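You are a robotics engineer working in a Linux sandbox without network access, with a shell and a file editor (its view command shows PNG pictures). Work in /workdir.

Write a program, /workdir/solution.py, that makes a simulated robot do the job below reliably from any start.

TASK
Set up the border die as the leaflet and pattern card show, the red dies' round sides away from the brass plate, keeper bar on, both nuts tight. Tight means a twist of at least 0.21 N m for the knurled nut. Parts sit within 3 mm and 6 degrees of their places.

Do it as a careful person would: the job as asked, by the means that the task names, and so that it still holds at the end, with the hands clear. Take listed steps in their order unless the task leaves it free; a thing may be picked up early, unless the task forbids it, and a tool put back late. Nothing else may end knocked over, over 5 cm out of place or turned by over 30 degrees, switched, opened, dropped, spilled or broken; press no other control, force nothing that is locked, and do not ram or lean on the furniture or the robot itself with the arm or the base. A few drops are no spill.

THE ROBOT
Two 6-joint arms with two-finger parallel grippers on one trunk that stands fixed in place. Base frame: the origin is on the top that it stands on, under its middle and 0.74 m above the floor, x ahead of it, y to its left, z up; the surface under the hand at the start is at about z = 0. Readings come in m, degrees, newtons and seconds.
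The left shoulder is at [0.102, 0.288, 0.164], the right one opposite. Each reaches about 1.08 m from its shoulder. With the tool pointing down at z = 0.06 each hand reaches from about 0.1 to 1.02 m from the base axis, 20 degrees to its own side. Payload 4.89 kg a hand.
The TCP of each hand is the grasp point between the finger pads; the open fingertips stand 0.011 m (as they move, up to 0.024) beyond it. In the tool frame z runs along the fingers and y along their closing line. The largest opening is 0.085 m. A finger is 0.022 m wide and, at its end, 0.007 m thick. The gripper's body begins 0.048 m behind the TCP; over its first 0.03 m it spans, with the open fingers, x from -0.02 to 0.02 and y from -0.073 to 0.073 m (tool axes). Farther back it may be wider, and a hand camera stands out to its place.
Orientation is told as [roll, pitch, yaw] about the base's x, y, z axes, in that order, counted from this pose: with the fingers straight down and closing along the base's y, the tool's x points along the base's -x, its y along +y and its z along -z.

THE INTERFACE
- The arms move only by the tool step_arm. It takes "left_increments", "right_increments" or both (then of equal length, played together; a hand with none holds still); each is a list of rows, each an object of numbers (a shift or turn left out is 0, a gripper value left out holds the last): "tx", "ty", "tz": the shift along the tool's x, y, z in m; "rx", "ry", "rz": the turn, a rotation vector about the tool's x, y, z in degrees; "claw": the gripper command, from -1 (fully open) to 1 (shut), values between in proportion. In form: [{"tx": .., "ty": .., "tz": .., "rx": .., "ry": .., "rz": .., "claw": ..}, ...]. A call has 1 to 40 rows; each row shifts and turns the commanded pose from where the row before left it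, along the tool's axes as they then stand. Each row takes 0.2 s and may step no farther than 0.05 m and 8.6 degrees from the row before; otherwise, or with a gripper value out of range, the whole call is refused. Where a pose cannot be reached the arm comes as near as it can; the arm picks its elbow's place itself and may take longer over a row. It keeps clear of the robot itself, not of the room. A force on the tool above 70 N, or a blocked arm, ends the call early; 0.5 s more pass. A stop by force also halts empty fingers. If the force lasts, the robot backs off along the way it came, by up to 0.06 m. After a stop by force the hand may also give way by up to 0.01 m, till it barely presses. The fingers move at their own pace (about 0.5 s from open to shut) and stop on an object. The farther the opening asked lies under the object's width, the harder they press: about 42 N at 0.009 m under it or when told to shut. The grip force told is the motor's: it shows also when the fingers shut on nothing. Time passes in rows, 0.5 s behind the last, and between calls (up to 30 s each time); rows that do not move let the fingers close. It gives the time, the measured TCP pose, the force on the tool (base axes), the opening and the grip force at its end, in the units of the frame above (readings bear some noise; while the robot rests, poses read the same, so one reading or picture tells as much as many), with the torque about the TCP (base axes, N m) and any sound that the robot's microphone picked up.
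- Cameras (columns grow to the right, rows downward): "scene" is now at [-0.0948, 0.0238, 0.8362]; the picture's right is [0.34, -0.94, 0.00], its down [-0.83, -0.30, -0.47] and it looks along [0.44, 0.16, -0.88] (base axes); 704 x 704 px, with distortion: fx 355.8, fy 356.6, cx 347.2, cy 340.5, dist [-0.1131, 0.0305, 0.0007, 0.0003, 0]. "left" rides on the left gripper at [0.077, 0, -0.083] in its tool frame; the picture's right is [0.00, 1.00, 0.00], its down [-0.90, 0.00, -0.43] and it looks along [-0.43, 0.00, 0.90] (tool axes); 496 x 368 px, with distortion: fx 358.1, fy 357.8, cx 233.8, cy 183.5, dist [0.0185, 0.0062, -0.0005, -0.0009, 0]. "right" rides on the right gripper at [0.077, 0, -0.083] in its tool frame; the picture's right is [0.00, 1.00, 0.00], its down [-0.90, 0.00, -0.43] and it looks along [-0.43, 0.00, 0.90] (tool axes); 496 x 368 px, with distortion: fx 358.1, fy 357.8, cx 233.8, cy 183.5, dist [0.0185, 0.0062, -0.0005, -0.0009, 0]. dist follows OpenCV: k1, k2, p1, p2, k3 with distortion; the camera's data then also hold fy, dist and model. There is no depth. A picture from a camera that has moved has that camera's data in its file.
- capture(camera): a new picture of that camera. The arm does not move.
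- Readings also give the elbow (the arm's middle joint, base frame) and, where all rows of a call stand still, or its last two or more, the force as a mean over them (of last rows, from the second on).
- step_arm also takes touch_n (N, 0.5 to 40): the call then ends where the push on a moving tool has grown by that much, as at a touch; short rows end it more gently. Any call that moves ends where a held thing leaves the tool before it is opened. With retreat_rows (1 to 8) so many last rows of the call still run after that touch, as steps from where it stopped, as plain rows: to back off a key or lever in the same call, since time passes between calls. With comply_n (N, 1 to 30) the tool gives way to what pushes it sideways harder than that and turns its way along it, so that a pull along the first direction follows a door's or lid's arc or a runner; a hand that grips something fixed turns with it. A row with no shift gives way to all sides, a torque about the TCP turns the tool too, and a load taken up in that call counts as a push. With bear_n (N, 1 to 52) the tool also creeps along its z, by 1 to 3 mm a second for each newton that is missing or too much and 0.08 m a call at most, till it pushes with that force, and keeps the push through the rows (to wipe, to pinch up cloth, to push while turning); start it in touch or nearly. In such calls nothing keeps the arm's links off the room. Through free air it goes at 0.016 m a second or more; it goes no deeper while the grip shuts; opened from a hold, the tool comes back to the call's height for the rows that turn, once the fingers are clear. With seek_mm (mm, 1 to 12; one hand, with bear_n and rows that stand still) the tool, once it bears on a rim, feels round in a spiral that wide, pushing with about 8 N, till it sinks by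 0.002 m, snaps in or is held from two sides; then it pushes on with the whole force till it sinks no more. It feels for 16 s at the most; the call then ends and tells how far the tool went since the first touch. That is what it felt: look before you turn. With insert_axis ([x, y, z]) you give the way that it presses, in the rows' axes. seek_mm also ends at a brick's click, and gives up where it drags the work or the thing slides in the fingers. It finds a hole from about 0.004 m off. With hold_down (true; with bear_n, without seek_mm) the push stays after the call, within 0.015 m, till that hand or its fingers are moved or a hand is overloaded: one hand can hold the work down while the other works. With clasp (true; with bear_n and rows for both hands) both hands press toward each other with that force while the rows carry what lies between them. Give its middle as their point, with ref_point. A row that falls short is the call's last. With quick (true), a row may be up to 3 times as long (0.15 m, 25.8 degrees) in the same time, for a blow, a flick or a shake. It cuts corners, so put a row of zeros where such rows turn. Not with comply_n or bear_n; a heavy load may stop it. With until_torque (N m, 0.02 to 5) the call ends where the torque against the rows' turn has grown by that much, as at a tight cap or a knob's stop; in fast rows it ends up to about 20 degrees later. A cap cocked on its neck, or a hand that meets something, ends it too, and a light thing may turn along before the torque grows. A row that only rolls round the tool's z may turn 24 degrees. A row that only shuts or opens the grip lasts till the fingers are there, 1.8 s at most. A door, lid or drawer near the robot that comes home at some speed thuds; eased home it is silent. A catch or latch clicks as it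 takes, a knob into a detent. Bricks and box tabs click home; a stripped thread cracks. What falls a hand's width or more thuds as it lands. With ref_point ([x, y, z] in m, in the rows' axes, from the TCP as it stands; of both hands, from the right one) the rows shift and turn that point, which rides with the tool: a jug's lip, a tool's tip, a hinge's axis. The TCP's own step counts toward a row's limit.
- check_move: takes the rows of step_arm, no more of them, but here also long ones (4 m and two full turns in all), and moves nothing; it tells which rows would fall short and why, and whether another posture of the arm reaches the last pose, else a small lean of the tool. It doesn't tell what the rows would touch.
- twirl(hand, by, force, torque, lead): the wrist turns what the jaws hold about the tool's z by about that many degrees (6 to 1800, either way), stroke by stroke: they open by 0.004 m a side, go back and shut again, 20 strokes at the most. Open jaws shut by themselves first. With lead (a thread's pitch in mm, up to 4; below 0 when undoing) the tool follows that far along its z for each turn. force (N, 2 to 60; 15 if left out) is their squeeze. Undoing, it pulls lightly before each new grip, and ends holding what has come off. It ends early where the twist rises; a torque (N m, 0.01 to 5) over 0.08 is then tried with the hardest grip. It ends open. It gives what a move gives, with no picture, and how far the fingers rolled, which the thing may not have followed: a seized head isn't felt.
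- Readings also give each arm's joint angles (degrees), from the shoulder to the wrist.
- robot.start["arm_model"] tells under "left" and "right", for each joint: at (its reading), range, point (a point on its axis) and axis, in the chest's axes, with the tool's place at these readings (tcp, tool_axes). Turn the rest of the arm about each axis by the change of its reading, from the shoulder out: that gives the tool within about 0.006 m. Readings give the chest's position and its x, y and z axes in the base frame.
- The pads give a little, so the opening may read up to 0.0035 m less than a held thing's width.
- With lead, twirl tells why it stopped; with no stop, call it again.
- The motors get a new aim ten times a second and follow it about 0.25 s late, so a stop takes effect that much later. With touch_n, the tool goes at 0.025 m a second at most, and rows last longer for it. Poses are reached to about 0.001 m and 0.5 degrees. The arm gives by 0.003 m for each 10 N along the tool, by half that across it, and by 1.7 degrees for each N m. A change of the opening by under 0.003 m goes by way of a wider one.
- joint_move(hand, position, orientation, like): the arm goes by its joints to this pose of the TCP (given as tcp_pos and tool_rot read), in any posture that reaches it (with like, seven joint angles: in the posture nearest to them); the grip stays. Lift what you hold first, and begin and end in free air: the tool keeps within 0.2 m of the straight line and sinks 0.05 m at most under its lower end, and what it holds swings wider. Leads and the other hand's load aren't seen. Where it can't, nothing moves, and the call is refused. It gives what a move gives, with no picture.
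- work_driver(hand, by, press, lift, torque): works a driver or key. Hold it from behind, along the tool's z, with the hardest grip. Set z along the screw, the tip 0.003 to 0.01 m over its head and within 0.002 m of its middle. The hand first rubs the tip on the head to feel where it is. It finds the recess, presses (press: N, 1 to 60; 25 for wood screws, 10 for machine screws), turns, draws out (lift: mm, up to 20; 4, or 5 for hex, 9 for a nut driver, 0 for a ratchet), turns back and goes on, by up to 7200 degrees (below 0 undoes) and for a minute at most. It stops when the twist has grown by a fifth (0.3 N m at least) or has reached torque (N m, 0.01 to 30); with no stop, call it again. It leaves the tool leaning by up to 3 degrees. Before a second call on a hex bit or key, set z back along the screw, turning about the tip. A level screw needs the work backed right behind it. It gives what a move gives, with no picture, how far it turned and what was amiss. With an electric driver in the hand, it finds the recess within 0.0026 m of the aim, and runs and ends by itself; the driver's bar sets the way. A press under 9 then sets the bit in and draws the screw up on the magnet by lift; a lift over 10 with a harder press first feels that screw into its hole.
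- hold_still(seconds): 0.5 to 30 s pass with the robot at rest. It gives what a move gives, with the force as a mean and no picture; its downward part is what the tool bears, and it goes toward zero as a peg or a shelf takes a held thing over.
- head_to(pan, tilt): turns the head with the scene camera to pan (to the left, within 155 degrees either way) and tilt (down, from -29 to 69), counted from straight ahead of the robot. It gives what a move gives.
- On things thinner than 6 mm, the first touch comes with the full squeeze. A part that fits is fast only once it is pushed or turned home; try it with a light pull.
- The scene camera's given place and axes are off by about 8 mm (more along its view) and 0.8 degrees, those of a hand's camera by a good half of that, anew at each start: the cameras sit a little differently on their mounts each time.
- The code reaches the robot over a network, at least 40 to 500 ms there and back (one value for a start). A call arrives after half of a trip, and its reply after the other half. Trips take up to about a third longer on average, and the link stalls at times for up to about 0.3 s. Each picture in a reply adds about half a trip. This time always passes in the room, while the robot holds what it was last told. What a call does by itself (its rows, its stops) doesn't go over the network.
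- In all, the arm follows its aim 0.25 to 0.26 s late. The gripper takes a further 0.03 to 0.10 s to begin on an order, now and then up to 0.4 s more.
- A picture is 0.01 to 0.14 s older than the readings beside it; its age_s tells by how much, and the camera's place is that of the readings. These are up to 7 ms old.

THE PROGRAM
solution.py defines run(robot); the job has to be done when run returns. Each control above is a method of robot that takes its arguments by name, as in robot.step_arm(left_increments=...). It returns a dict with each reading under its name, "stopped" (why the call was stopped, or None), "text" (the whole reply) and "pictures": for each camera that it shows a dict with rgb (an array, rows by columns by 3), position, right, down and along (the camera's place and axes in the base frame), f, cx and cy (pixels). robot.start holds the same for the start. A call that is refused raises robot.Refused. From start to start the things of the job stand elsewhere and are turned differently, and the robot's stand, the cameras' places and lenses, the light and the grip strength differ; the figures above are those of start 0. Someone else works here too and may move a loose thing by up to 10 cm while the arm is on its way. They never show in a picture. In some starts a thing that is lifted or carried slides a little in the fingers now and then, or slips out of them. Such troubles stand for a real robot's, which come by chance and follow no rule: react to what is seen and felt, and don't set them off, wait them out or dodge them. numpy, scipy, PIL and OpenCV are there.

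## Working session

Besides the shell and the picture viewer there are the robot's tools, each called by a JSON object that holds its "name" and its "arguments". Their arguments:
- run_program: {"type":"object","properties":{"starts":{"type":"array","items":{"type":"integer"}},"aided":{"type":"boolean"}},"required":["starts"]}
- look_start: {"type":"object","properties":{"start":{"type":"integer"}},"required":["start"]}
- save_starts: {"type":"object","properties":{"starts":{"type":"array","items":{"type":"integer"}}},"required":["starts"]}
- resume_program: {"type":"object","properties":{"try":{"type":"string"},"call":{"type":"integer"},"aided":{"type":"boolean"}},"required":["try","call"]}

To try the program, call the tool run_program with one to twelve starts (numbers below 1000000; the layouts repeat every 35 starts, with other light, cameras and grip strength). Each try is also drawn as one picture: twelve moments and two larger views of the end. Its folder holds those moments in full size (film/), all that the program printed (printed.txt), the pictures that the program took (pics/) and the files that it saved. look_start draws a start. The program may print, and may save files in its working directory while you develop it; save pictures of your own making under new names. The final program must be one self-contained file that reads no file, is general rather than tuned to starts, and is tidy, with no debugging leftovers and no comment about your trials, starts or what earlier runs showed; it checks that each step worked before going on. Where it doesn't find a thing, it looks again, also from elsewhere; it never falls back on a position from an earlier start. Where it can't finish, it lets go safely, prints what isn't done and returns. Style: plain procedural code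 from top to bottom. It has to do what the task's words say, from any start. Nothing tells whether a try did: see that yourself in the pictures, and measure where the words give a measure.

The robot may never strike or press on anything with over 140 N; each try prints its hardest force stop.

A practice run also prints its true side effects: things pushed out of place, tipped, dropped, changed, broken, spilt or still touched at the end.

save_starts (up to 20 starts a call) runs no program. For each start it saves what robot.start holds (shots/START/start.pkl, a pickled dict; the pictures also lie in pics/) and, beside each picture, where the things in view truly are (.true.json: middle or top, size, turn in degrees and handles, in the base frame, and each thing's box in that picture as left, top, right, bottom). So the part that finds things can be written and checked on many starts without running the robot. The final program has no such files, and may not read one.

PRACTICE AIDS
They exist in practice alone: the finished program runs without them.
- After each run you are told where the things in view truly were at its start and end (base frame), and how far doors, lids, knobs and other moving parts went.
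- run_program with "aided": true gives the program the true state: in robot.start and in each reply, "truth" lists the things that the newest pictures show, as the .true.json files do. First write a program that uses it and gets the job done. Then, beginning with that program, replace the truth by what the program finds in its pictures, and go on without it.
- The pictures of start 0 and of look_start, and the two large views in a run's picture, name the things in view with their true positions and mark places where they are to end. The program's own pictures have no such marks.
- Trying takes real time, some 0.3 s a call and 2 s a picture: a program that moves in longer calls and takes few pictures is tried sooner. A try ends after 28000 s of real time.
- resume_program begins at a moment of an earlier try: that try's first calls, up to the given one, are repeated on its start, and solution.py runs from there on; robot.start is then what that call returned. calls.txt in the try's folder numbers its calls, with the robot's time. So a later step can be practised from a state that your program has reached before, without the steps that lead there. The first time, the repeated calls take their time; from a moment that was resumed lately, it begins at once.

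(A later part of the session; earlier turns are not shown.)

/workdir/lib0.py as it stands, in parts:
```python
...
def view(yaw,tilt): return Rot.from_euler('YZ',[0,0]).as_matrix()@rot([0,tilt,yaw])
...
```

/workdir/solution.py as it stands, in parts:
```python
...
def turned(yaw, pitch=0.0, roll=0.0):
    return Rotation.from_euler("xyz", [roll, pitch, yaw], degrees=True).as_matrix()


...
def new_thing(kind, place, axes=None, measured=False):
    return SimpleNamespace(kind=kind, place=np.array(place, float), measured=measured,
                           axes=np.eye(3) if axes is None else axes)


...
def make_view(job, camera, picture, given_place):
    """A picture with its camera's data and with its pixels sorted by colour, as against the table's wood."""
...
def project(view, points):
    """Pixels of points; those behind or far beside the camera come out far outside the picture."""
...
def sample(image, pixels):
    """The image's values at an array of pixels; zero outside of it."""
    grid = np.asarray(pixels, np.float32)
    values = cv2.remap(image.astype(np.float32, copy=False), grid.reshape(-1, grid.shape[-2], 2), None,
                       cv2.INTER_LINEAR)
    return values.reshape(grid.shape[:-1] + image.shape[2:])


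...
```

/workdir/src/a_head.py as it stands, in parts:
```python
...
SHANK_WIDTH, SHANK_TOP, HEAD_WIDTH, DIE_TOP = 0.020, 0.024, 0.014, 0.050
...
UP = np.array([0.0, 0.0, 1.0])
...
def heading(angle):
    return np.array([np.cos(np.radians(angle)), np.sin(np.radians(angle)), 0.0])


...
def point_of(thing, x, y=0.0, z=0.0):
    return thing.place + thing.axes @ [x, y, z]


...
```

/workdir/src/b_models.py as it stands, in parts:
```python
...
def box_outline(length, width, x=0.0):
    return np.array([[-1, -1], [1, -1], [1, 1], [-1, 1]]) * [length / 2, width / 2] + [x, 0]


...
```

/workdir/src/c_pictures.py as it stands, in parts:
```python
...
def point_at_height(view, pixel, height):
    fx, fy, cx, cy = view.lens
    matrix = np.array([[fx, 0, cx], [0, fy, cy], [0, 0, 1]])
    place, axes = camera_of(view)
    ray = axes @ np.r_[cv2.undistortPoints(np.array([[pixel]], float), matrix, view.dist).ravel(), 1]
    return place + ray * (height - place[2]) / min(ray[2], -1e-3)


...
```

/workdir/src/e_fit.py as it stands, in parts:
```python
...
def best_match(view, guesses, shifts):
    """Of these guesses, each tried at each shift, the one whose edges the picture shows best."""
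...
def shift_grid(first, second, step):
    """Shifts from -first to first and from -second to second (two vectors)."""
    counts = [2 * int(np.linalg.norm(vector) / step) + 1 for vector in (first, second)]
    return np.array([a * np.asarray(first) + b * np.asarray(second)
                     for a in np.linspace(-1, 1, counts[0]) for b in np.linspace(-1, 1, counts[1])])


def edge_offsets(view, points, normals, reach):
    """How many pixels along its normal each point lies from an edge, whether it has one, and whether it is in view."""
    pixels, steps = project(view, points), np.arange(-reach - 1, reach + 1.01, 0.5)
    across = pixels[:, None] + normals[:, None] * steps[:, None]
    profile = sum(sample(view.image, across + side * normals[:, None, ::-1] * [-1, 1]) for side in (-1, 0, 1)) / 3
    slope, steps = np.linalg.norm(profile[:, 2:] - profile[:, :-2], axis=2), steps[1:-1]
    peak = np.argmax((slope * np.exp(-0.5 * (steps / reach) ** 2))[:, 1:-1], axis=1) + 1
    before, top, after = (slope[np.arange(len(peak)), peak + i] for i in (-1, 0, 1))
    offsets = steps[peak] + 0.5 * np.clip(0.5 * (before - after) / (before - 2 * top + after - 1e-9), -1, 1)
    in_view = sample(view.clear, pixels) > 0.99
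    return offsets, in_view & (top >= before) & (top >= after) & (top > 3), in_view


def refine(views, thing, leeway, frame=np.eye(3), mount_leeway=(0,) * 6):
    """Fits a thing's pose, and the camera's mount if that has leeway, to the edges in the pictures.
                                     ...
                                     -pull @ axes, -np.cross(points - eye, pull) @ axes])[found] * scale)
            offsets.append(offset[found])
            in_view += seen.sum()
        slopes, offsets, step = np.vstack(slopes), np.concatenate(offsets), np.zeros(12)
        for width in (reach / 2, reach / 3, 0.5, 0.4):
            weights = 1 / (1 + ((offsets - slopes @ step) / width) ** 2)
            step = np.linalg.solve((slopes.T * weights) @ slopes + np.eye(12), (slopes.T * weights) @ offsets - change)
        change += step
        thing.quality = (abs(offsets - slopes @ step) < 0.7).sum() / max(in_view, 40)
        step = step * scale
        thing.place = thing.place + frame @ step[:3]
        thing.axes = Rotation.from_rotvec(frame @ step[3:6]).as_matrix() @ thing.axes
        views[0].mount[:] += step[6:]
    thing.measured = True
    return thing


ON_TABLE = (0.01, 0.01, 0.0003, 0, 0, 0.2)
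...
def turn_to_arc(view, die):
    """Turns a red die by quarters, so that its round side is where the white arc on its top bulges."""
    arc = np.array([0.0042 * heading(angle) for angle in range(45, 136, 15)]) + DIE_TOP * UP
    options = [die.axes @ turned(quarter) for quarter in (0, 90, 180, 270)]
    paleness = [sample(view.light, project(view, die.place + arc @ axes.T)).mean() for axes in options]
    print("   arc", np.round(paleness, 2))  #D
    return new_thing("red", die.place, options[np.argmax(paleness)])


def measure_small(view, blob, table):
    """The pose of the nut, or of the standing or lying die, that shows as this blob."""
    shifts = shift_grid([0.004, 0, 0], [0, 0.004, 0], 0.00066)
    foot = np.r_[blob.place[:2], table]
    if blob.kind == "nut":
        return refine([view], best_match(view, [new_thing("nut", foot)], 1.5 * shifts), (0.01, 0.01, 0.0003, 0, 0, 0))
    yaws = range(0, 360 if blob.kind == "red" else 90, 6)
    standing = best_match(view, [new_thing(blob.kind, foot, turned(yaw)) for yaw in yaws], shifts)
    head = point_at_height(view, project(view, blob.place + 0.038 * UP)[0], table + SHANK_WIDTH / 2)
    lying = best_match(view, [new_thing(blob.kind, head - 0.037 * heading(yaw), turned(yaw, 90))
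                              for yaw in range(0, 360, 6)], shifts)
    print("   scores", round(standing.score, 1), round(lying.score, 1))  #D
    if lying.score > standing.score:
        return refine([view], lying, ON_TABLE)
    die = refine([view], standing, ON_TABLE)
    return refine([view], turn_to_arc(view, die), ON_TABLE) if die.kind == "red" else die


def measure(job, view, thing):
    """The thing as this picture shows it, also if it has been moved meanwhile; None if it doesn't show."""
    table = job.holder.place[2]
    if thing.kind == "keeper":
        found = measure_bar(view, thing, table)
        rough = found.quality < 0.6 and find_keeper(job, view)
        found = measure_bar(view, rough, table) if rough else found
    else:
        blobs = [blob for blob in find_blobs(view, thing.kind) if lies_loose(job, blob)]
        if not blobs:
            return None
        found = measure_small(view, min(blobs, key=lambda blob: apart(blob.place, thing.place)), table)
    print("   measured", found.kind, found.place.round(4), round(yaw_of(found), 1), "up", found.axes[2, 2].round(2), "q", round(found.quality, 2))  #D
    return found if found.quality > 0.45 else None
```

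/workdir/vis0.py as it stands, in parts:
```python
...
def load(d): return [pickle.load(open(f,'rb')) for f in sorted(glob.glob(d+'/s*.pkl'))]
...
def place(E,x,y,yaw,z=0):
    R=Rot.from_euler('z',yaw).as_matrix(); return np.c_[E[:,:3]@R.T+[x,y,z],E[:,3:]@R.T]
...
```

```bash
    """Finds the holder's exact pose, as this hand reaches it, together with the mount of the hand's camera."""
    for _ in range(2):
        job.mount[hand][:] = 0
        views = holder_views(job, hand)
        if len(views) < 3:
            continue
        holder, alone = job.holder, []
        for view in views:
            holder = measure_bar(view, holder, 0)
            alone.append(refine([view], new_thing("holder", holder.place, holder.axes), (0.01,) * 3 + (0, 0, 0.05)))
        holder = new_thing("holder", np.mean([each.place for each in alone], axis=0) * [1, 1, 0], alone[0].axes)
        fit_mount(views, alone, holder)
        refine(views, holder, (0.01, 0.01, 0.001, 0, 0, 0.05), mount_leeway=(0.005,) * 3 + (0.01,) * 3)
        print("holder", hand, holder.place.round(4), round(yaw_of(holder), 2), "q", round(holder.quality, 2), [round(a.quality, 2) for a in alone], (job.mount[hand] * 1000).round(1))  #D
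        if holder.quality > 0.55:
            job.holder = job.holder_by_hand[hand] = turn_from_brass(views, holder)
            for view in views:
                note_things(job, view)
            return
    raise RuntimeError("the holder could not be measured")


def fit_mount(views, alone, holder):
    """Sets the camera's mount and the holder's pose so that the views agree on what each of them shows alone."""
    corners = np.c_[box_outline(0.24, HOLDER_WIDTH), np.full(4, HOLDER_TOP)]
    shown = [project(view, each.place + corners @ each.axes.T) for view, each in zip(views, alone)]
    place, yaw = holder.place, yaw_of(holder)

    def errors(guess):
        views[0].mount[:] = guess[:6]
        holder.place, holder.axes = place + np.r_[guess[6:8], 0], turned(yaw + np.degrees(guess[8]))
        pixels = [project(view, holder.place + corners @ holder.axes.T) for view in views]
        return np.r_[np.subtract(pixels, shown).ravel(), guess[:6] / 0.006]

    errors(least_squares(errors, np.zeros(9), x_scale=0.001).x)


def turn_from_brass(views, holder):
    """The holder, turned end for end if need be, so that the brass plate is on its -y side."""
    brass = {}
    for side in (-1, 1):
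        plate = np.array([point_of(holder, x, side * HOLDER_WIDTH / 2, z)
                          for x in np.linspace(-0.04, 0.04, 17) for z in (0.01, 0.014, 0.018)])
        facing = [view for view in views
                  if side * (camera_of(view)[0] - holder.place) @ holder.axes[:, 1] > HOLDER_WIDTH / 2 + 0.03]
        brass[side] = max([share(view, "brass", plate) for view in facing], default=0.2)
    print("brass", brass)  #D
    return new_thing("holder", holder.place, holder.axes @ turned(0 if brass[-1] > brass[1] else 180), True)


def use_hand(job, hand):
    park(job, HANDS[hand == "left"])
    job.parked[hand] = False
    if hand not in job.holder_by_hand:
        calibrate(job, hand)
    job.holder = job.holder_by_hand[hand]


def survey(job):
    """Looks over the table with the head, the arms drawn back."""
    for hand in HANDS:
        park(job, hand)
    view = look(job, "scene")
    if "keeper bar" not in job.done:
        job.keeper = find_keeper(job, view) or job.keeper
    note_things(job, view)


def get_ready(job):
    """Lifts the hands, finds the holder, the leaflet and the card, and then the parts."""
    for hand in HANDS:
        pose = pose_of(job, hand)
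        move(job, hand, raised(pose, max(0, 0.38 - pose[2])))
    job.now = job.robot.head_to(pan=0, tilt=65)
    note_wall(job, look(job, "scene"))
    for hand in HANDS:
        park(job, hand)
    for pan, tilt in ((0, 65), (0, 55), (20, 62), (-20, 62)):
        job.now = job.robot.head_to(pan=pan, tilt=tilt)
        view = look(job, "scene")
        rough = find_holder(view)
        if rough:
            break
    else:
        raise RuntimeError("the holder was not found")
    job.holder = rough = measure_bar(view, rough, 0)
    note_wall(job, view)
    note_backdrop(job, view)
    use_hand(job, "left" if rough.place[1] > 0 else "right")
    view.mount[:3] += (job.holder.place - rough.place) * [1, 1, 0] @ view.given_axes
    note_backdrop(job, view)
    job.keeper = find_keeper(job, view)
    note_things(job, view)
    print("rough", rough.place.round(4), round(rough.quality, 2), "wall", job.wall, "keeper", job.keeper and job.keeper.place.round(3), [(t.kind, t.place[:2].round(3).tolist()) for t in job.things])  #D
    dev_view(job, view)  #D


def known(job, kind):
    """The things of a kind that have not been tried in vain too often, those tried least first."""
    def failures(thing):
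        return sum(kind == tried and apart(place, thing.place) < 0.025 for tried, place in job.failures)

    things = [thing for thing in job.things + [job.keeper] if thing and thing.kind == kind and failures(thing) < 3]
    return sorted(things, key=lambda thing: (failures(thing), apart(thing.place, job.holder.place)))


def search(job, kind):
    """Looks for a kind of part with the head, then with each hand's camera all over its side of the table."""
    print("search", kind)  #D
    survey(job)
    for hand in HANDS:
        spots = [(0.13, -SIDE[hand] * angle) for angle in (-40, 30, 100)]
        spots += [(0.36, -SIDE[hand] * angle) for angle in (80, 45, 10, -25)] + [(0.55, -SIDE[hand] * 50)]
        for radius, angle in spots:
            if known(job, kind):
                return
            use_hand(job, hand)
            attitudes = [(angle + turn, tilt) for tilt in ((45, 30) if radius < 0.2 else (15, 0)) for turn in (0, 30, -30)]
            view = look_at(job, hand, np.r_[BASE[hand], 0] + radius * heading(angle), 0.36, attitudes)
            if view:
                note_things(job, view)
            if view and kind == "keeper":
                job.keeper = find_keeper(job, view)


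# ---------------------------------------------------------------- picking up

def pad_pose(point, yaw, tilt):
    """The pose that puts the lowest spot of the finger pads at a point."""
    return np.r_[point + tool_axes(yaw, tilt) @ [PAD_HALF * np.sign(tilt), 0, -FINGERTIP], yaw, tilt]


def grasp_options(thing):
    """Ways to hold a thing: (cost, pose, opening, the hand's tilt when it stands, whether fit to seat it)."""
    if thing.kind == "keeper":
        return [(20 * abs(x), pad_pose(point_of(thing, x, 0, 0.002), yaw_of(thing) + turn, 0), 0.047, 0, True)
                for x in (0, 0.015, -0.015, 0.03, -0.03) for turn in (0, 180)]
    if thing.kind == "nut":
        return [(tilt / 30, pad_pose(point_of(thing, 0, 0, 0.003), yaw, tilt), 0.04, tilt, tilt == 0)
                for yaw in range(0, 360, 15) for tilt in (0, 30, 45)]
    if thing.axes[2, 2] < 0.5:
        corner, head = thing.place + 0.018 * thing.axes[:, 2] - 0.008 * UP, bearing(thing.axes[:, 2])
        return [(0, pad_pose(corner, head, 50), 0.032, -40, False),
                (0.5, pad_pose(corner, head + 180, -40), 0.032, 50, False)]
    options = []
    for turn in range(0, 360, 15):
        askew = abs(wrap(turn, 90)) * thing.measured
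        square = not thing.measured or turn % (180 if thing.kind == "red" else 90) == 0
        options += [(tilt / 30 + askew / 15, pad_pose(point_of(thing, 0, 0, 0.027), yaw_of(thing) + turn, tilt),
                     0.03 if askew else 0.026, tilt, square and tilt == 0) for tilt in (0, 30, 45)]
    return options


def seat_yaws(job, kind, turn):
    """The hand's yaws at which it may seat a thing that it holds turned by that much."""
    turns = {"red": [turn], "nut": [0, 180, 90, 270]}.get(kind, [0, 180])
    return [yaw_of(job.holder) + each for each in turns]


def reaches_seat(job, hand, kind, seat, turn):
    arm = arm_shape(hand, np.r_[point_of(job.holder, *seat) + 0.04 * UP, 0, 0])
    return (arm.radius > (0.27 if kind == "nut" else 0.24) and arm.elbow[1] - 0.09 > job.wall
            and any(abs(wrap(yaw - arm.plane)) < 170 for yaw in seat_yaws(job, kind, turn)))


def hover_over(thing, pose):
    return backed(pose, 0.11 if thing.kind == "keeper" else CARRY_HEIGHT - 0.051)


def plan_grasp(job, thing, seat):
    """The best grasp of a thing that a hand can get to, with the way there; None if there is none."""
    cylinders, grasps = obstacles(job, thing), []
    for hand in HANDS:
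        for cost, pose, opening, upright, square in grasp_options(thing):
            arm, points, hover = arm_shape(hand, pose), gripper_points(opening), hover_over(thing, pose)
            twist = abs(wrap(pose[3] - arm.plane))
            if twist > 168 or (arm.radius < 0.25 and not pose[4]) or apart(pose, POLE) < 0.06:
                continue
            room = min(room_for(job, hand, each, points, cylinders) for each in (pose, (pose + hover) / 2, hover))
            direct = square and reaches_seat(job, hand, thing.kind, seat, pose[3] - yaw_of(thing))
            cost += 1.5 * (not direct) + 200 * max(0, 0.01 - room) + 8 * max(0, arm.stretch - 0.5) + twist / 400
            cost += 0.5 * job.parked[hand] + 0.003 * abs(unwound(hand, pose)[3] - pose_of(job, hand)[3])
            cost += 3 * sum(apart(hover, tried) < 0.03 and abs(wrap(hover[3] - tried[3])) < 50 for tried in job.bad_views)
            if room > 0:
                grasps.append(SimpleNamespace(cost=cost, hand=hand, thing=thing, pose=pose, hover=hover,
                                              opening=opening, upright=upright, direct=direct))
    for grasp in sorted(grasps, key=lambda each: each.cost)[:40]:
        use_hand(job, grasp.hand)
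        grasp.route = find_route(job, grasp.hand, grasp.hover, gripper_points(grasp.opening), obstacles(job), [grasp.pose])
        print("  plan", thing.kind, grasp.hand, grasp.pose.round(3), round(grasp.cost, 2), grasp.direct, bool(grasp.route))  #D
        if grasp.route:
            return grasp
    return None


def approach(job, thing, seat):
    """Brings a hand over a thing and measures it from there, till the hand is lined up; gives the grasp."""
    for looks in range(5):
        grasp = plan_grasp(job, thing, seat)
        if grasp is None:
            break
        off = pose_of(job, grasp.hand) - unwound(grasp.hand, grasp.hover)
        if looks and np.linalg.norm(off[:3]) < 0.01 and np.linalg.norm(off[3:]) < 10:
            return grasp
        if not drive(job, grasp.hand, grasp.route, rest=2, opening=0.085 if not looks else 0.06):
            break
        view = look(job, grasp.hand)
        note_things(job, view)
        found = measure(job, view, thing)
        dev_view(job, view, found)  #D
        if found is None:
            job.bad_views.append(grasp.hover)
            break
        thing = found
        if thing.kind == "keeper":
            job.keeper = thing
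    job.failures.append((thing.kind, thing.place))
    return None


def holds(job, grasp):
    least, most = {"keeper": (0.029, 0.038), "nut": (0.023, 0.033)}.get(grasp.thing.kind, (0.009, 0.023))
    return least < job.now[grasp.hand + "_grip_width"] < most


def let_go(job, grasp):
    """Opens the fingers just enough and draws them back along themselves."""
    set_opening(job, grasp.hand, grasp.opening)
    move(job, grasp.hand, hover_over(grasp.thing, pose_of(job, grasp.hand)), rest=2)


def take(job, grasp):
    """Goes down to the thing, closes on it and lifts it; notes how it sits in the hand."""
    hand, thing = grasp.hand, grasp.thing
    set_opening(job, hand, grasp.opening)
    above = backed(grasp.pose, 0.03 if thing.kind in PATTERN else 0.018)
    if (settle(job, hand, above) and move(job, hand, grasp.pose, step=0.005, touch_n=8)
            and settle(job, hand, grasp.pose)):
        pose = pose_of(job, hand)
        set_opening(job, hand, 0)
        grasp.offset = (thing.place - pose[:3]) @ tool_axes(*pose[3:]) * [1, 0, 1]
        grasp.turn = round((grasp.pose[3] - yaw_of(thing)) / 90) * 90
        print("  took", job.now[hand + "_grip_width"], grasp.offset.round(4), job.now[hand + "_ft_force"])  #D
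        if holds(job, grasp):
            job.things = [each for each in job.things if each.kind != thing.kind or apart(each.place, thing.place) > 0.03]
            job.keeper = None if thing.kind == "keeper" else job.keeper
            return (move(job, hand, raised(pose, 0.01), step=0.01) and move(job, hand, raised(grasp.hover, 0.005))
                    and holds(job, grasp))
    job.failures.append((thing.kind, thing.place))
    return False


# ---------------------------------------------------------------- putting down

def pose_to_put(grasp, place, yaw):
    """The hand's pose at which the held thing stands upright at a place."""
    return np.r_[place - tool_axes(yaw, grasp.upright) @ grasp.offset, yaw, grasp.upright]


def load_points(job, grasp):
    """Points on the gripper and on the underside of what it holds, in the tool frame."""
    length, width = (KEEPER_LENGTH, KEEPER_WIDTH) if grasp.thing.kind == "keeper" else (0.026, 0.026)
    under = np.array([(x, y, 0) for x in np.linspace(-length / 2, length / 2, int(length / 0.02) + 1)
                      for y in (-width / 2, width / 2)])
    return np.vstack([gripper_points(job.now[grasp.hand + "_grip_width"]), grasp.offset + under @ tool_axes(0, grasp.upright)])


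def carry(job, grasp, targets):
    """Carries the thing over the first of the targets (place, hand's yaw) that is in reach; gives that target."""
    points, cylinders = load_points(job, grasp), obstacles(job)
    for place, yaw in targets:
        pose = pose_to_put(grasp, place, yaw)
        over = raised(pose, STUD_TOP + 0.016 - place[2])
        route = (room_for(job, grasp.hand, over, points, cylinders) > 0.002
                 and find_route(job, grasp.hand, over, points, cylinders, [pose]))
        if route:
            return (place, yaw) if drive(job, grasp.hand, route, rest=2) and holds(job, grasp) else None
    return None


def check_hold(job, grasp):
    """Looks how the thing sits between the fingers now, and notes it if it has slid."""
    view, pose = look(job, grasp.hand), pose_of(job, grasp.hand)
    axes, kind = tool_axes(*pose[3:]), grasp.thing.kind
    expected = new_thing(kind, pose[:3] + axes @ grasp.offset, turned(pose[3], pose[4] - grasp.upright) @ turned(-grasp.turn))
    shifts = shift_grid(0.006 * axes[:, 0], 0.008 * axes[:, 2], 0.0007) + 0.005 * axes[:, 2]
    found = refine([view], best_match(view, [expected], shifts), (0.003, 0.001, 0.003, 0, 0.05, 0.01), axes)
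    slide = (found.place - expected.place) @ axes
    lean = Rotation.from_matrix(found.axes @ expected.axes.T).as_rotvec(degrees=True) @ axes
    print("  hold", (slide * 1000).round(1), lean.round(1), "q", round(found.quality, 2), job.now[grasp.hand + "_grip_width"])  #D
    dev_view(job, view, found)  #D
    if found.quality > 0.45 and np.linalg.norm(slide) > 0.002:
        grasp.offset = grasp.offset + slide * [1, 0, 1]


def height_over(job, grasp, place):
    pose = pose_of(job, grasp.hand)
    return (pose[:3] + tool_axes(*pose[3:]) @ grasp.offset - place)[2]


def lower(job, grasp, place, yaw, entry, touch):
    """Lowers the thing to its place, the last part (from the entry's height on) till it touches; tells how high it stays."""
    pose = pose_to_put(grasp, place, yaw)
    if settle(job, grasp.hand, raised(pose, entry + 0.005)):
        move(job, grasp.hand, raised(pose, -0.003), step=0.003, touch_n=touch)
    print("  lowered", round(height_over(job, grasp, place) * 1000, 1), ((pose_of(job, grasp.hand) - pose) * [1000, 1000, 1000, 1, 1]).round(1), job.now["stopped"], job.now[grasp.hand + "_ft_force"])  #D
    return height_over(job, grasp, place)


def feel_in(job, grasp, place, push, spiral):
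    play(job, grasp.hand, [{}] * 3, bear_n=push, seek_mm=spiral)
    print("  felt", round(height_over(job, grasp, place) * 1000, 1), job.now["stopped"], job.now["text"].split("head pan")[1][22:])  #D
    return height_over(job, grasp, place)


def free_spots(job, grasp):
    """Places on the table, with a yaw of the hand, where the thing can be left within good reach of both hands."""
    cylinders, points = obstacles(job), gripper_points(grasp.opening)
    here, spots = pose_of(job, grasp.hand), []
    for x in np.arange(0.12, 0.56, 0.02):
        for y in np.arange(-0.3, 0.31, 0.02):
            place = np.array([x, y, job.holder.place[2]])
            room = room_at(job, cylinders, place[None])
            if all(0.3 < apart(place, BASE[hand]) < 0.78 for hand in HANDS) and before_backdrop(job, place) > 0.06:
                spots.append((apart(place, here) + 10 * max(0, 0.055 - room), place))
    targets = []
    for _, place in sorted(spots, key=lambda spot: spot[0])[:30]:
        outward = bearing(place[:2] - BASE[grasp.hand]) + (180 if grasp.upright < 0 else 0)
        for yaw in outward + np.array([0, 30, -30, 60, -60]):
            pose = pose_to_put(grasp, place, yaw)
            if all(room_for(job, grasp.hand, backed(pose, by), points, cylinders) > 0.006 for by in (0, 0.04, 0.08)):
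                targets.append((place, yaw))
    return targets[:20]


def set_aside(job, grasp):
    """Stands the held thing on a free spot, from where it can be taken straight from above."""
    target = carry(job, grasp, free_spots(job, grasp))
    if target:
        lower(job, grasp, *target, 0.008, 4)
        let_go(job, grasp)
        job.things.append(new_thing(grasp.thing.kind, target[0]))


def seat_die(job, grasp, place, yaw):
    entry = HOLDER_TOP - POCKET_FLOOR
    height = lower(job, grasp, place, yaw, entry, 12)
    for _ in range(2):
        if height > 0.003 and holds(job, grasp):
            height = feel_in(job, grasp, place, 10, 4)
    return height < 0.006


def seat_keeper(job, grasp, place, yaw):
    height = lower(job, grasp, place, yaw, STUD_TOP - BOSS_TOP, 8)
    for _ in range(3):
        if height > 0.002 and holds(job, grasp):
            height = feel_in(job, grasp, place, 10, 3)
    return height < 0.003


def seat_nut(job, grasp, place, yaw):
    hand = grasp.hand
    lower(job, grasp, place, yaw, STUD_TOP - BOSS_TOP - KEEPER_TOP, 5)
    if feel_in(job, grasp, place, 8, 3) > 0.014:
        return False
    for _ in range(5):
        job.now = job.robot.twirl(hand=hand, by=1080, lead=THREAD_MM, torque=NUT_TORQUE)
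        print("  twirl", round(height_over(job, grasp, place) * 1000, 1), job.now["stopped"], job.now[hand + "_moment"], job.now["text"].split("head pan")[1][22:])  #D
        if job.now["stopped"] or job.now["fingers rolled"] < 1000:
            break
    return True


def recover(job, grasp):
    """After a miss or a slip: stands down what the hand still holds, and looks at the table below."""
    print("  recover", job.now["stopped"], job.now[grasp.hand + "_grip_width"])  #D
    pose = pose_of(job, grasp.hand)
    if holds(job, grasp) and job.now[grasp.hand + "_finger_force"] > 5:
        move(job, grasp.hand, raised(pose, max(0, CARRY_HEIGHT - pose[2])))
        set_aside(job, grasp)
    else:
        let_go(job, grasp)
        note_things(job, look(job, grasp.hand))


def fit_part(job, name, kind, seat, put_in):
    """Finds a part of this kind and puts it to its seat, which is given in the holder's frame."""
    print("==", name, job.now["time"])  #D
    for _ in range(10):
        if not known(job, kind):
            search(job, kind)
        if not known(job, kind):
            raise RuntimeError(f"the {name} was not found")
        grasp = approach(job, known(job, kind)[0], seat)
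        if grasp is None:
            continue
        if not take(job, grasp):
            recover(job, grasp)
        elif not grasp.direct:
            set_aside(job, grasp)
        else:
            place, here = point_of(job.holder, *seat), pose_of(job, grasp.hand)
            yaws = sorted(seat_yaws(job, kind, grasp.turn),
                          key=lambda yaw: abs(unwound(grasp.hand, np.r_[place, yaw, 0])[3] - here[3]))
            target = carry(job, grasp, [(place, yaw) for yaw in yaws])
            if target:
                check_hold(job, grasp)
            if target and put_in(job, grasp, *target):
                let_go(job, grasp)
                job.done.append(name)
                return
            recover(job, grasp)
    raise RuntimeError(f"the {name} could not be put in")


def run(robot):
    job = SimpleNamespace(robot=robot, now=robot.start, done=[], things=[], keeper=None, failures=[], bad_views=[],
                          holder=new_thing("holder", [2, 0, 0]), holder_by_hand={}, wall=-0.56,
                          backdrop=np.full(MAP_SHAPE[1], 0.3), wood_colour={}, parked=dict.fromkeys(HANDS, False),
                          mount={camera: np.zeros(6) for camera in HANDS + ("scene",)}, camera_offset={})
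    for hand in HANDS:
        picture = robot.start["pictures"][hand]
        job.camera_offset[hand] = np.subtract(picture["position"], robot.start[hand + "_tcp_pos"]) @ given_axes(picture)
    steps = [(f"{PATTERN[i]} die for pocket {i + 1}", PATTERN[i], ((i - 4) * PITCH, 0, POCKET_FLOOR), seat_die)
             for i in POCKET_ORDER]
    steps.append(("keeper bar", "keeper", (0, 0, BOSS_TOP), seat_keeper))
    steps += [(f"nut {number}", "nut", (x, 0, BOSS_TOP + KEEPER_TOP), seat_nut) for number, x in ((1, -STUD_X), (2, STUD_X))]
    try:
        get_ready(job)
        for step in steps:
            fit_part(job, *step)
    except (RuntimeError, robot.Refused) as trouble:
        print(f"Stopped, as {trouble}. Not done:", ", ".join(step[0] for step in steps if step[0] not in job.done))
    for hand in HANDS:
        park(job, hand)
E
sed -i 's/^from scipy.spatial.transform import Rotation/from scipy.optimize import least_squares\nfrom scipy.spatial.transform import Rotation/' a_head.py
cat > z_dev.py <<'E'


# ---- development only
import pickle, time as _time
DEV = SimpleNamespace(n=0, log=None)
np.set_printoptions(suppress=True, linewidth=250)


def dev_view(job, view, thing=0):
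    if not hasattr(view, "n"):
        view.n = DEV.n
        pickle.dump(dict(pic=DEV.pic, camera=view.camera, place=view.given_place, mount=view.mount.copy(), truth=DEV.truth,
                         clear=np.packbits(view.clear > 0), holder=job.holder, wall=job.wall, backdrop=job.backdrop,
                         now={k: v for k, v in job.now.items() if k != "pictures"}), open("v%03d.pkl" % view.n, "wb"))
    if thing != 0 or view.camera == "scene":
        im = cv2.resize(view.image[:, :, ::-1].astype(np.uint8), None, fx=2, fy=2, interpolation=cv2.INTER_CUBIC)
        dot = lambda P, c: [cv2.circle(im, tuple(int(x) for x in (u + .5) * 2), 1, c, -1) for u in project(view, P)]
        if thing:
            dot(visible_edges(view, thing)[0], (0, 255, 0))
        for t in job.things:
            dot(ring(t.place, .014), (255, 0, 255))
        if view.camera == "scene":
            y = MAP_CORNER[1] + CELL * np.arange(MAP_SHAPE[1])
            dot(np.c_[job.backdrop, y, 0 * y], (0, 0, 255)); dot(np.c_[y, job.wall + 0 * y, 0 * y], (255, 0, 0))
            for b in (job.holder, job.keeper):
                if b: dot(visible_edges(view, b)[0], (0, 255, 0))
        cs, _ = cv2.findContours((view.clear > 0).astype(np.uint8), cv2.RETR_LIST, cv2.CHAIN_APPROX_SIMPLE)
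        cv2.drawContours(im, [c * 2 for c in cs], -1, (255, 255, 0), 1)
        cv2.imwrite("d%03d.jpg" % view.n, im)
        if thing and DEV.truth:
            c = [t for t in DEV.truth if t["name"][:3] == {"nut": "knu"}.get(thing.kind, thing.kind[:3])]
            if c:
                t = min(c, key=lambda t: apart(t["centre"], thing.place))
                mid = point_of(thing, 0, 0, {"nut": .0065, "keeper": .005}.get(thing.kind, .025))
                print("   vs truth #%d" % view.n, ((mid - t["centre"]) * 1000).round(1), "yaw", round(wrap(yaw_of(thing) - t["yaw"], {"red": 360, "keeper": 180}.get(thing.kind, 90)), 1), "tilt", t["tilt"])


def _wrap(robot):
    w = SimpleNamespace(start=robot.start, Refused=robot.Refused)
    def make(name):
        def call(**kw):
            r = getattr(robot, name)(**kw); DEV.n += 1
            if name == "capture":
                DEV.pic = r["pictures"][kw["camera"]]; DEV.truth = r.get("truth")
            elif name == "check_move":
                if "fall short" in r["text"]: DEV.log.write("%d check %s\n" % (DEV.n, r["text"][:300].replace("\n", " ")))
            else:
                h = kw.get("hand") or ("left" if "left_increments" in kw else "right")
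                DEV.log.write("%d %s %s t=%s %s %s F%s M%s w=%s g=%s %s %s | %s\n" % (DEV.n, name, h, r["time"], r[h + "_tcp_pos"], r[h + "_tool_rot"], r[h + "_ft_force"], r[h + "_moment"], r[h + "_grip_width"], r[h + "_finger_force"],
                              {k: (len(v) if isinstance(v, list) else v) for k, v in kw.items()}, r["stopped"], r["text"].split("head pan")[1][22:].strip()))
                if r["stopped"] and "touch_n" not in kw: print("  !! call", DEV.n, r["stopped"])
            DEV.log.flush()
            return r
        return call
    for name in ("step_arm", "capture", "check_move", "twirl", "head_to", "hold_still", "joint_move"):
        setattr(w, name, make(name))
    return w


_run = run


def run(robot):
    DEV.log = open("log.txt", "w"); t = _time.process_time()
    _run(_wrap(robot))
    print("calls", DEV.n, "cpu", round(_time.process_time() - t))
E
cd .. && cat > build.py <<'E'
import sys,glob,re
final='final' in sys.argv
s=''.join(open(f).read() for f in sorted(glob.glob('/workdir/src/[a-y]_*.py')))
if final: s=''.join(l for l in s.splitlines(True) if not l.rstrip().endswith('#D'))
else: s+=open('/workdir/src/z_dev.py').read()
compile(s,'solution.py','exec'); open('/workdir/solution.py','w').write(s); print(len(s.splitlines()),'lines')
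E
python build.py && cat > t2.py <<'E'
import pickle,glob,time
from solution import *
job=SimpleNamespace(wood_colour={},mount={'right':np.load('fix1.npy')})
V=[pickle.load(open(f,'rb')) for f in sorted(glob.glob('runs/005_start1/s*.pkl'))]
out=[]
for i,v in enumerate(V):
    p=v['pic']; view=make_view(job,'right',p,p['position'])
    for kind in('red','blue','green','yellow','nut'):
        for b in find_blobs(view,kind):
            t=time.time(); m=measure_small(view,b,-.0014); print(i,kind,b.place.round(4),m.place.round(4),round(yaw_of(m),1),m.axes[2,2].round(1),round(m.quality,2),round(time.time()-t,2),'dist',np.linalg.norm(camera_of(view)[0]-m.place).round(2))
E
python t2.py 2>&1 | paste -sd' ' | sed 's/ dist \([0-9.]*\)/ dist \1\n/g' | head -70
```

```text
1256 lines
   scores 37.5 18.8    arc [-0.06 -0.33 -0.5  -0.17] 0 red [0.3953 0.0629 0.    ] [ 0.3974  0.0641 -0.0014] -56.0 1.0 0.57 0.19 dist 0.36
    scores 48.5 30.1 0 blue [0.2067 0.074  0.    ] [ 0.206   0.0739 -0.0014] 79.6 1.0 0.61 0.12 dist 0.37
 0 nut [ 0.2295 -0.1702  0.    ] [ 0.2286 -0.1713 -0.0014] 0.0 1.0 0.7 0.01 dist 0.4
 0 nut [0.4046 0.2012 0.    ] [ 0.41    0.197  -0.0014] 0.0 1.0 0.39 0.01 dist 0.41
    scores 42.2 29.8    arc [-0.28 -0.35 -0.5  -0.3 ] 1 red [0.3932 0.0624 0.    ] [ 0.3965  0.064  -0.0014] -57.0 1.0 0.66 0.17 dist 0.37
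    scores 39.9 17.3 1 blue [0.2057 0.074  0.    ] [ 0.2061  0.0741 -0.0014] 81.6 1.0 0.69 0.11 dist 0.29
 1 nut [0.4059 0.1948 0.    ] [ 0.4096  0.1977 -0.0014] 0.0 1.0 0.65 0.01 dist 0.42
    scores 44.0 25.9    arc [-0.13  0.02 -0.08 -0.39] 2 red [ 0.1687 -0.0451  0.    ] [ 0.1689 -0.0471 -0.0014] -113.9 1.0 0.65 0.18 dist 0.35
    scores 40.2 24.9    arc [-0.22 -0.26 -0.56 -0.37] 2 red [0.3946 0.0634 0.    ] [ 0.3966  0.0641 -0.0015] -56.1 1.0 0.57 0.18 dist 0.33
    scores 36.9 17.1    arc [-0.21 -0.25 -0.49 -0.27] 3 red [0.3957 0.0639 0.    ] [ 0.3972  0.0641 -0.0014] -54.9 1.0 0.58 0.17 dist 0.27
    scores 40.2 23.2    arc [ 0.06  0.01 -0.38 -0.24] 3 red [ 0.1692 -0.0445  0.    ] [ 0.169  -0.0464 -0.0015] -113.6 1.0 0.49 0.18 dist 0.33
    scores 48.4 25.6 3 blue [0.206  0.0732 0.    ] [ 0.2058  0.0738 -0.0014] 82.6 1.0 0.6 0.12 dist 0.28
 3 nut [ 0.2295 -0.168   0.    ] [ 0.228  -0.1719 -0.0014] 0.0 1.0 0.71 0.01 dist 0.39
    scores 40.2 19.7    arc [-0.4  -0.38 -0.57 -0.47] 4 red [0.3943 0.0622 0.    ] [ 0.3971  0.064  -0.0014] 33.6 1.0 0.58 0.18 dist 0.27
    scores 39.7 21.1    arc [-0.27 -0.44 -0.49 -0.22] 5 red [0.3946 0.0623 0.    ] [ 0.3967  0.0638 -0.0015] -145.6 1.0 0.6 0.18 dist 0.31
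    scores 47.2 26.3    arc [ 0.04 -0.19 -0.28 -0.03] 6 red [0.3962 0.0625 0.    ] [ 0.3971  0.0644 -0.0014] -58.1 1.0 0.49 0.18 dist 0.32
    scores 48.5 41.2    arc [-0.12  0.21  0.04 -0.13] 6 red [ 0.1705 -0.0454  0.    ] [ 0.1684 -0.0466 -0.0014] -112.7 1.0 0.59 0.18 dist 0.39
    scores 49.0 36.2 6 blue [0.209  0.0731 0.    ] [ 0.2059  0.074  -0.0014] 80.3 1.0 0.69 0.12 dist 0.39
 6 nut [ 0.2308 -0.1707  0.    ] [ 0.2281 -0.1716 -0.0014] 0.0 1.0 0.64 0.01 dist 0.38
    scores 19.3 21.9 9 yellow [ 0.4644 -0.246   0.    ] [ 0.5278 -0.2631  0.0086] -13.9 0.0 0.23 0.12 dist 0.38
    scores 15.4 17.4 11 red [0.3962 0.0639 0.    ] [0.3779 0.0923 0.0086] -137.7 0.0 0.32 0.12 dist 0.17
    scores 39.8 23.9    arc [-0.46 -0.45 -0.54 -0.43] 12 red [0.393  0.0615 0.    ] [ 0.3968  0.0639 -0.0015] -147.1 1.0 0.52 0.18 dist 0.17
 12 nut [0.4047 0.1906 0.    ] [ 0.4097  0.1979 -0.0015] 0.0 1.0 0.58 0.01 dist 0.26
 14 nut [0.4154 0.1977 0.    ] [ 0.4095  0.197  -0.0015] 0.0 1.0 0.4 0.01 dist 0.14
 15 nut [0.4051 0.1946 0.    ] [ 0.4096  0.1976 -0.0014] 0.0 1.0 0.61 0.01 dist 0.16
    scores 35.4 19.8    arc [-0.21 -0.3  -0.56 -0.26] 16 red [0.3955 0.0636 0.    ] [ 0.3972  0.064  -0.0014] -55.9 1.0 0.57 0.17 dist 0.25
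 16 nut [0.4078 0.1958 0.    ] [ 0.4092  0.1973 -0.0014] 0.0 1.0 0.65 0.01 dist 0.27
    scores 36.6 18.2 22 yellow [ 0.4747 -0.2524  0.    ] [ 0.474  -0.2522 -0.0014] 29.6 1.0 0.5 0.1 dist 0.18
    scores 17.5 21.2 23 red [ 0.5152 -0.36    0.    ] [ 0.5979 -0.4404  0.0086] 154.7 0.0 0.18 0.18 dist 0.36
    scores 22.9 4.8 23 yellow [ 0.4707 -0.2504  0.    ] [ 0.4739 -0.2524 -0.0015] 32.4 1.0 0.49 0.12 dist 0.17
```

```bash
cd /workdir && cat > t3.py <<'E'
import pickle,glob,time
from solution import *
job=SimpleNamespace(wood_colour={},mount={'right':np.load('fix1.npy')})
V=[pickle.load(open(f,'rb')) for f in sorted(glob.glob('runs/005_start1/s*.pkl'))]
out=[];o2=[]
for i in (0,1,2,3,4,5,6,11,12,16):
    p=V[i]['pic']; view=make_view(job,'right',p,p['position'])
    d=new_thing('red',[.3969,.064,-.0014],turned(-56))
    g=np.linspace(-.012,.012,145); X,Y=np.meshgrid(g,-g)
    P=d.place+np.dstack([X,Y,0*X+.05])@d.axes.T
    im=sample(view.image,project(view,P))[...,::-1].astype(np.uint8).copy()
    cv2.rectangle(im,(30,30),(114,114),(0,255,0),1); out.append(im)
    u=project(view,d.place+[0,0,.025])[0].astype(int); c=cv2.resize(cv2.getRectSubPix(p['rgb'][:,:,::-1].copy(),(100,100),(float(u[0]),float(u[1]))),(145,145),interpolation=cv2.INTER_CUBIC); o2.append(c)
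cv2.imwrite('v/a.png',np.vstack([np.hstack(out),np.hstack(o2)]))
E
python t3.py
```

```text
(no output)
```

View /workdir/v/a.png

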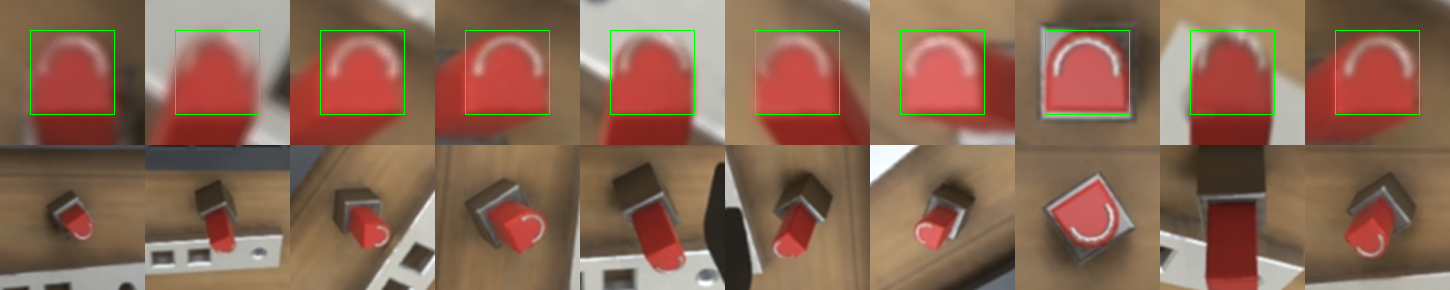

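```bash
cd /workdir/src && python - <<'E'
s=open('e_fit.py').read()
s=s.replace("0.0042 * heading(angle) for angle in range(45, 136, 15)]) + DIE_TOP * UP","0.0054 * heading(angle) for angle in range(30, 151, 10)]) + DIE_TOP * UP")
a=s.index("def measure_small"); b=s.index("def measure(job")
s=s[:a]+'''def head_overlap(view, die):
    """How well a die's head, at this pose, agrees with the patch of its colour (1 at best)."""
    corners = [point_of(die, x, y, z) for x, y in box_outline(HEAD_WIDTH, HEAD_WIDTH) for z in (SHANK_TOP, DIE_TOP)]
    head = cv2.fillConvexPoly(np.zeros(view.light.shape, np.uint8),
                              cv2.convexHull(project(view, corners).round().astype(np.int32)), 1) > 0
    _, labels = cv2.connectedComponents(view.masks[die.kind].astype(np.uint8))
    patch = np.isin(labels, labels[head]) & (labels > 0)
    return (head & patch).sum() / max((head | patch).sum(), 1)


def measure_small(view, blob, table):
    """The pose of the nut, or of the standing or lying die, that shows as this blob."""
    shifts = shift_grid([0.004, 0, 0], [0, 0.004, 0], 0.00066)
    foot = np.r_[blob.place[:2], table]
    if blob.kind == "nut":
        return refine([view], best_match(view, [new_thing("nut", foot)], 2 * shifts), (0.01, 0.01, 0.0003, 0, 0, 0))
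    head = point_at_height(view, project(view, blob.place + 0.038 * UP)[0], table + SHANK_WIDTH / 2)
    standing = [new_thing(blob.kind, foot, turned(yaw)) for yaw in range(0, 360 if blob.kind == "red" else 90, 6)]
    lying = [new_thing(blob.kind, head - 0.037 * heading(yaw), turned(yaw, 90)) for yaw in range(0, 360, 6)]
    standing, lying = (refine([view], best_match(view, guesses, shifts), ON_TABLE) for guesses in (standing, lying))
    print("   stand/lie", [(round(d.score), round(d.quality, 2), round(head_overlap(view, d), 2)) for d in (standing, lying)])  #D
    if lying.quality * head_overlap(view, lying) > standing.quality * head_overlap(view, standing):
        return lying
    return refine([view], turn_to_arc(view, standing), ON_TABLE) if blob.kind == "red" else standing


'''+s[b:]
s=s.replace("thing.quality = (abs(offsets - slopes @ step) < 0.7).sum() / max(in_view, 40)","thing.quality = (abs(offsets - slopes @ step) < 1).sum() / max(in_view, 40)")
s=s.replace("& (top > 3), in_view","& (top > 4), in_view")
s=s.replace("found.quality > 0.45 else","found.quality > 0.4 else")
open('e_fit.py','w').write(s)
E
cd .. && python build.py && sed -i 's/round(time.time()-t,2),//; s/b.place.round(4),//' t2.py && python t2.py 2>&1 | sed 's/np.float64//g' | paste -sd' ' | sed 's/ dist \([0-9.]*\)/ dist \1\n/g' | head -70
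```

```text
1264 lines
   stand/lie [(38, (0.57), (0.65)), (19, (0.21), (0.53))]    arc [ 0.05 -0.24 -0.49 -0.18] 0 red [ 0.3974  0.0641 -0.0014] -56.0 1.0 0.59 dist 0.36
    stand/lie [(49, (0.68), (0.56)), (30, (0.31), (0.52))] 0 blue [ 0.206   0.0739 -0.0014] 79.8 1.0 0.68 dist 0.37
 0 nut [ 0.2286 -0.1713 -0.0014] 0.0 1.0 0.81 dist 0.4
 0 nut [ 0.41    0.197  -0.0014] 0.0 1.0 0.39 dist 0.41
    stand/lie [(42, (0.65), (0.76)), (30, (0.44), (0.83))]    arc [ 0.03 -0.27 -0.52 -0.16] 1 red [ 0.3965  0.064  -0.0014] -57.2 1.0 0.65 dist 0.37
    stand/lie [(40, (0.69), (0.74)), (17, (0.35), (0.5))] 1 blue [ 0.2061  0.0741 -0.0014] 81.6 1.0 0.69 dist 0.29
 1 nut [ 0.4095  0.1977 -0.0014] 0.0 1.0 0.71 dist 0.42
    stand/lie [(44, (0.61), (0.77)), (26, (0.31), (0.75))]    arc [-0.06  0.   -0.13 -0.38] 2 red [ 0.1689 -0.0471 -0.0014] -113.8 1.0 0.63 dist 0.35
    stand/lie [(40, (0.53), (0.7)), (25, (0.34), (0.54))]    arc [ 0.   -0.31 -0.57 -0.16] 2 red [ 0.3967  0.0641 -0.0015] -56.2 1.0 0.6 dist 0.33
    stand/lie [(37, (0.57), (0.72)), (17, (0.26), (0.62))]    arc [ 0.11 -0.16 -0.49 -0.09] 3 red [ 0.3972  0.0641 -0.0014] -55.2 1.0 0.58 dist 0.27
    stand/lie [(40, (0.57), (0.73)), (23, (0.3), (0.74))]    arc [-0.13 -0.28 -0.38 -0.06] 3 red [ 0.169  -0.0466 -0.0015] 155.5 1.0 0.57 dist 0.33
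    stand/lie [(48, (0.62), (0.65)), (26, (0.19), (0.59))] 3 blue [ 0.2058  0.0738 -0.0014] 82.6 1.0 0.62 dist 0.28
 3 nut [ 0.228  -0.172  -0.0014] 0.0 1.0 0.83 dist 0.39
    stand/lie [(40, (0.61), (0.8)), (20, (0.35), (0.8))]    arc [ 0.05 -0.26 -0.58 -0.26] 4 red [ 0.397   0.0639 -0.0014] -56.3 1.0 0.59 dist 0.27
    stand/lie [(40, (0.63), (0.72)), (21, (0.28), (0.73))]    arc [ 0.   -0.31 -0.48 -0.27] 5 red [ 0.3968  0.0638 -0.0015] -53.6 1.0 0.63 dist 0.31
    stand/lie [(47, (0.58), (0.65)), (26, (0.27), (0.65))]    arc [ 0.1  -0.03 -0.28 -0.16] 6 red [ 0.3971  0.0644 -0.0014] -58.1 1.0 0.53 dist 0.32
    stand/lie [(49, (0.56), (0.64)), (41, (0.3), (0.73))]    arc [-0.36  0.03 -0.01 -0.13] 6 red [ 0.1684 -0.0466 -0.0014] -112.5 1.0 0.61 dist 0.39
    stand/lie [(49, (0.7), (0.56)), (36, (0.37), (0.54))] 6 blue [ 0.2059  0.074  -0.0014] 80.3 1.0 0.7 dist 0.39
 6 nut [ 0.2281 -0.1718 -0.0014] 0.0 1.0 0.71 dist 0.38
    stand/lie [(19, (0.35), (0.72)), (22, (0.29), (0.52))] 9 yellow [ 0.4723 -0.2487 -0.0014] 77.9 1.0 0.35 dist 0.33
    stand/lie [(15, (0.5), (0.68)), (17, (0.26), (0.5))]    arc [ 0.12  0.19 -0.18 -0.15] 11 red [ 0.3973  0.0641 -0.0015] 32.5 1.0 0.67 dist 0.17
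    stand/lie [(40, (0.62), (0.86)), (24, (0.44), (0.46))]    arc [-0.07 -0.29 -0.59 -0.22] 12 red [ 0.3969  0.0641 -0.0015] -56.5 1.0 0.64 dist 0.17
 12 nut [ 0.4096  0.1979 -0.0015] 0.0 1.0 0.67 dist 0.26
 14 nut [ 0.4094  0.1967 -0.0015] 0.0 1.0 0.48 dist 0.14
 15 nut [ 0.4097  0.1976 -0.0015] 0.0 1.0 0.67 dist 0.16
    stand/lie [(35, (0.62), (0.74)), (20, (0.22), (0.59))]    arc [ 0.05 -0.26 -0.57 -0.12] 16 red [ 0.3971  0.0639 -0.0014] -54.9 1.0 0.65 dist 0.25
 16 nut [ 0.4093  0.1973 -0.0014] 0.0 1.0 0.77 dist 0.27
    stand/lie [(37, (0.51), (0.9)), (18, (0.23), (0.54))] 22 yellow [ 0.474  -0.2522 -0.0014] 29.6 1.0 0.51 dist 0.18
    stand/lie [(17, (0.19), (0.54)), (21, (0.2), (0.29))]    arc [ 0.14 -0.09  0.31  0.63] 23 red [ 0.5221 -0.3625 -0.0014] 145.8 1.0 0.15 dist 0.26
    stand/lie [(23, (0.49), (0.92)), (5, (0.34), (0.54))] 23 yellow [ 0.474  -0.2524 -0.0015] 32.4 1.0 0.49 dist 0.17
```

{"name": "run_program", "arguments": {"starts": [1], "aided": true}}

```text
start 1: the program ran to its end; ended at 44 s after 155 calls; force stops 0; side effects: none; picture: runs/009_start1/film.png
truly, at the start (base frame, m): red scale die middle [0.396, 0.064, 0.025], turned -57.0 degrees; yellow dot die middle [0.473, -0.252, 0.025], turned -148.0 degrees; red scale die middle [0.169, -0.047, 0.025], turned -114.0 degrees; blue ring die middle [0.206, 0.073, 0.025], turned -8.0 degrees; green star die middle [0.068, 0.07, 0.025], turned -56.0 degrees; blue ring die middle [0.347, -0.274, 0.025], turned -144.0 degrees; red scale die middle [0.15, -0.246, 0.025], turned 163.0 degrees; yellow dot die middle [0.11, 0.127, 0.025], turned 28.0 degrees; red scale die middle [0.279, -0.425, 0.025], turned 151.0 degrees; keeper bar middle [0.461, -0.05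, 0.005], turned -84.0 degrees; knurled nut middle [0.409, 0.197, 0.007], turned 113.0 degrees; knurled nut middle [0.228, -0.172, 0.007], turned -139.0 degrees; die leaflet middle [0.634, 0.05, 0.133], turned -88.0 degrees; pattern card middle [0.48, -0.475, 0.05], turned -100.0 degrees; white line die middle [0.32, -0.32, 0.025], turned -96.0 degrees
truly, at the end (base frame, m): red scale die middle [0.396, 0.064, 0.025], turned -57.0 degrees; yellow dot die middle [0.473, -0.252, 0.025], turned -148.0 degrees; blue ring die middle [0.206, 0.073, 0.025], turned -8.0 degrees; green star die middle [0.068, 0.07, 0.025], turned -56.0 degrees; red scale die middle [0.15, -0.246, 0.025], turned 163.0 degrees; yellow dot die middle [0.11, 0.127, 0.025], turned 28.0 degrees; red scale die middle [0.279, -0.425, 0.025], turned 151.0 degrees; keeper bar middle [0.461, -0.05, 0.005], turned -84.0 degrees; knurled nut middle [0.409, 0.197, 0.007], turned 113.0 degrees; knurled nut middle [0.228, -0.172, 0.007], turned -139.0 degrees
holder right [ 0.3249 -0.     -0.0008] -89.9 q 0.66 [np.float64(0.7), np.float64(0.66), np.float64(0.63), np.float64(0.54)] [-2.2  3.8  5.1  4.7  1.4 -8.9]
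brass {-1: np.float32(1.0), 1: 0.2}
rough [ 0.3261 -0.002  -0.    ] 0.75 wall -0.724 keeper [ 0.46  -0.053  0.   ] [('blue', [0.206, 0.073]), ('nut', [0.407, 0.194]), ('nut', [0.231, -0.17]), ('red', [0.395, 0.063]), ('red', [0.166, -0.045]), ('red', [0.15, -0.244]), ('yellow', [0.287, 0.013]), ('yellow', [0.111, 0.125]), ('green', [0.068, 0.069]), ('white', [0.777, 0.381])]
== green die for pocket 5 30.4
  plan green right [0.068 0.069 0.051 0.    0.   ] 0.47 True True
   stand/lie [(39, np.float64(0.69), np.float64(0.86)), (13, np.float64(0.18), np.float64(0.52))]
   measured green [ 0.0686  0.0701 -0.0008] 34.0 up 1.0 q 0.69
   vs truth #25 [ 0.6  0.1 -0.8] yaw -0.0 tilt 0
  plan green right [  0.069   0.07    0.05  213.984   0.   ] 0.99 True False
Stopped, as the holder could not be measured. Not done: green die for pocket 5, blue die for pocket 4, blue die for pocket 6, yellow die for pocket 2, yellow die for pocket 8, red die for pocket 3, red die for pocket 7, red die for pocket 1, red die for pocket 9, keeper bar, nut 1, nut 2
calls 155 cpu 4
```

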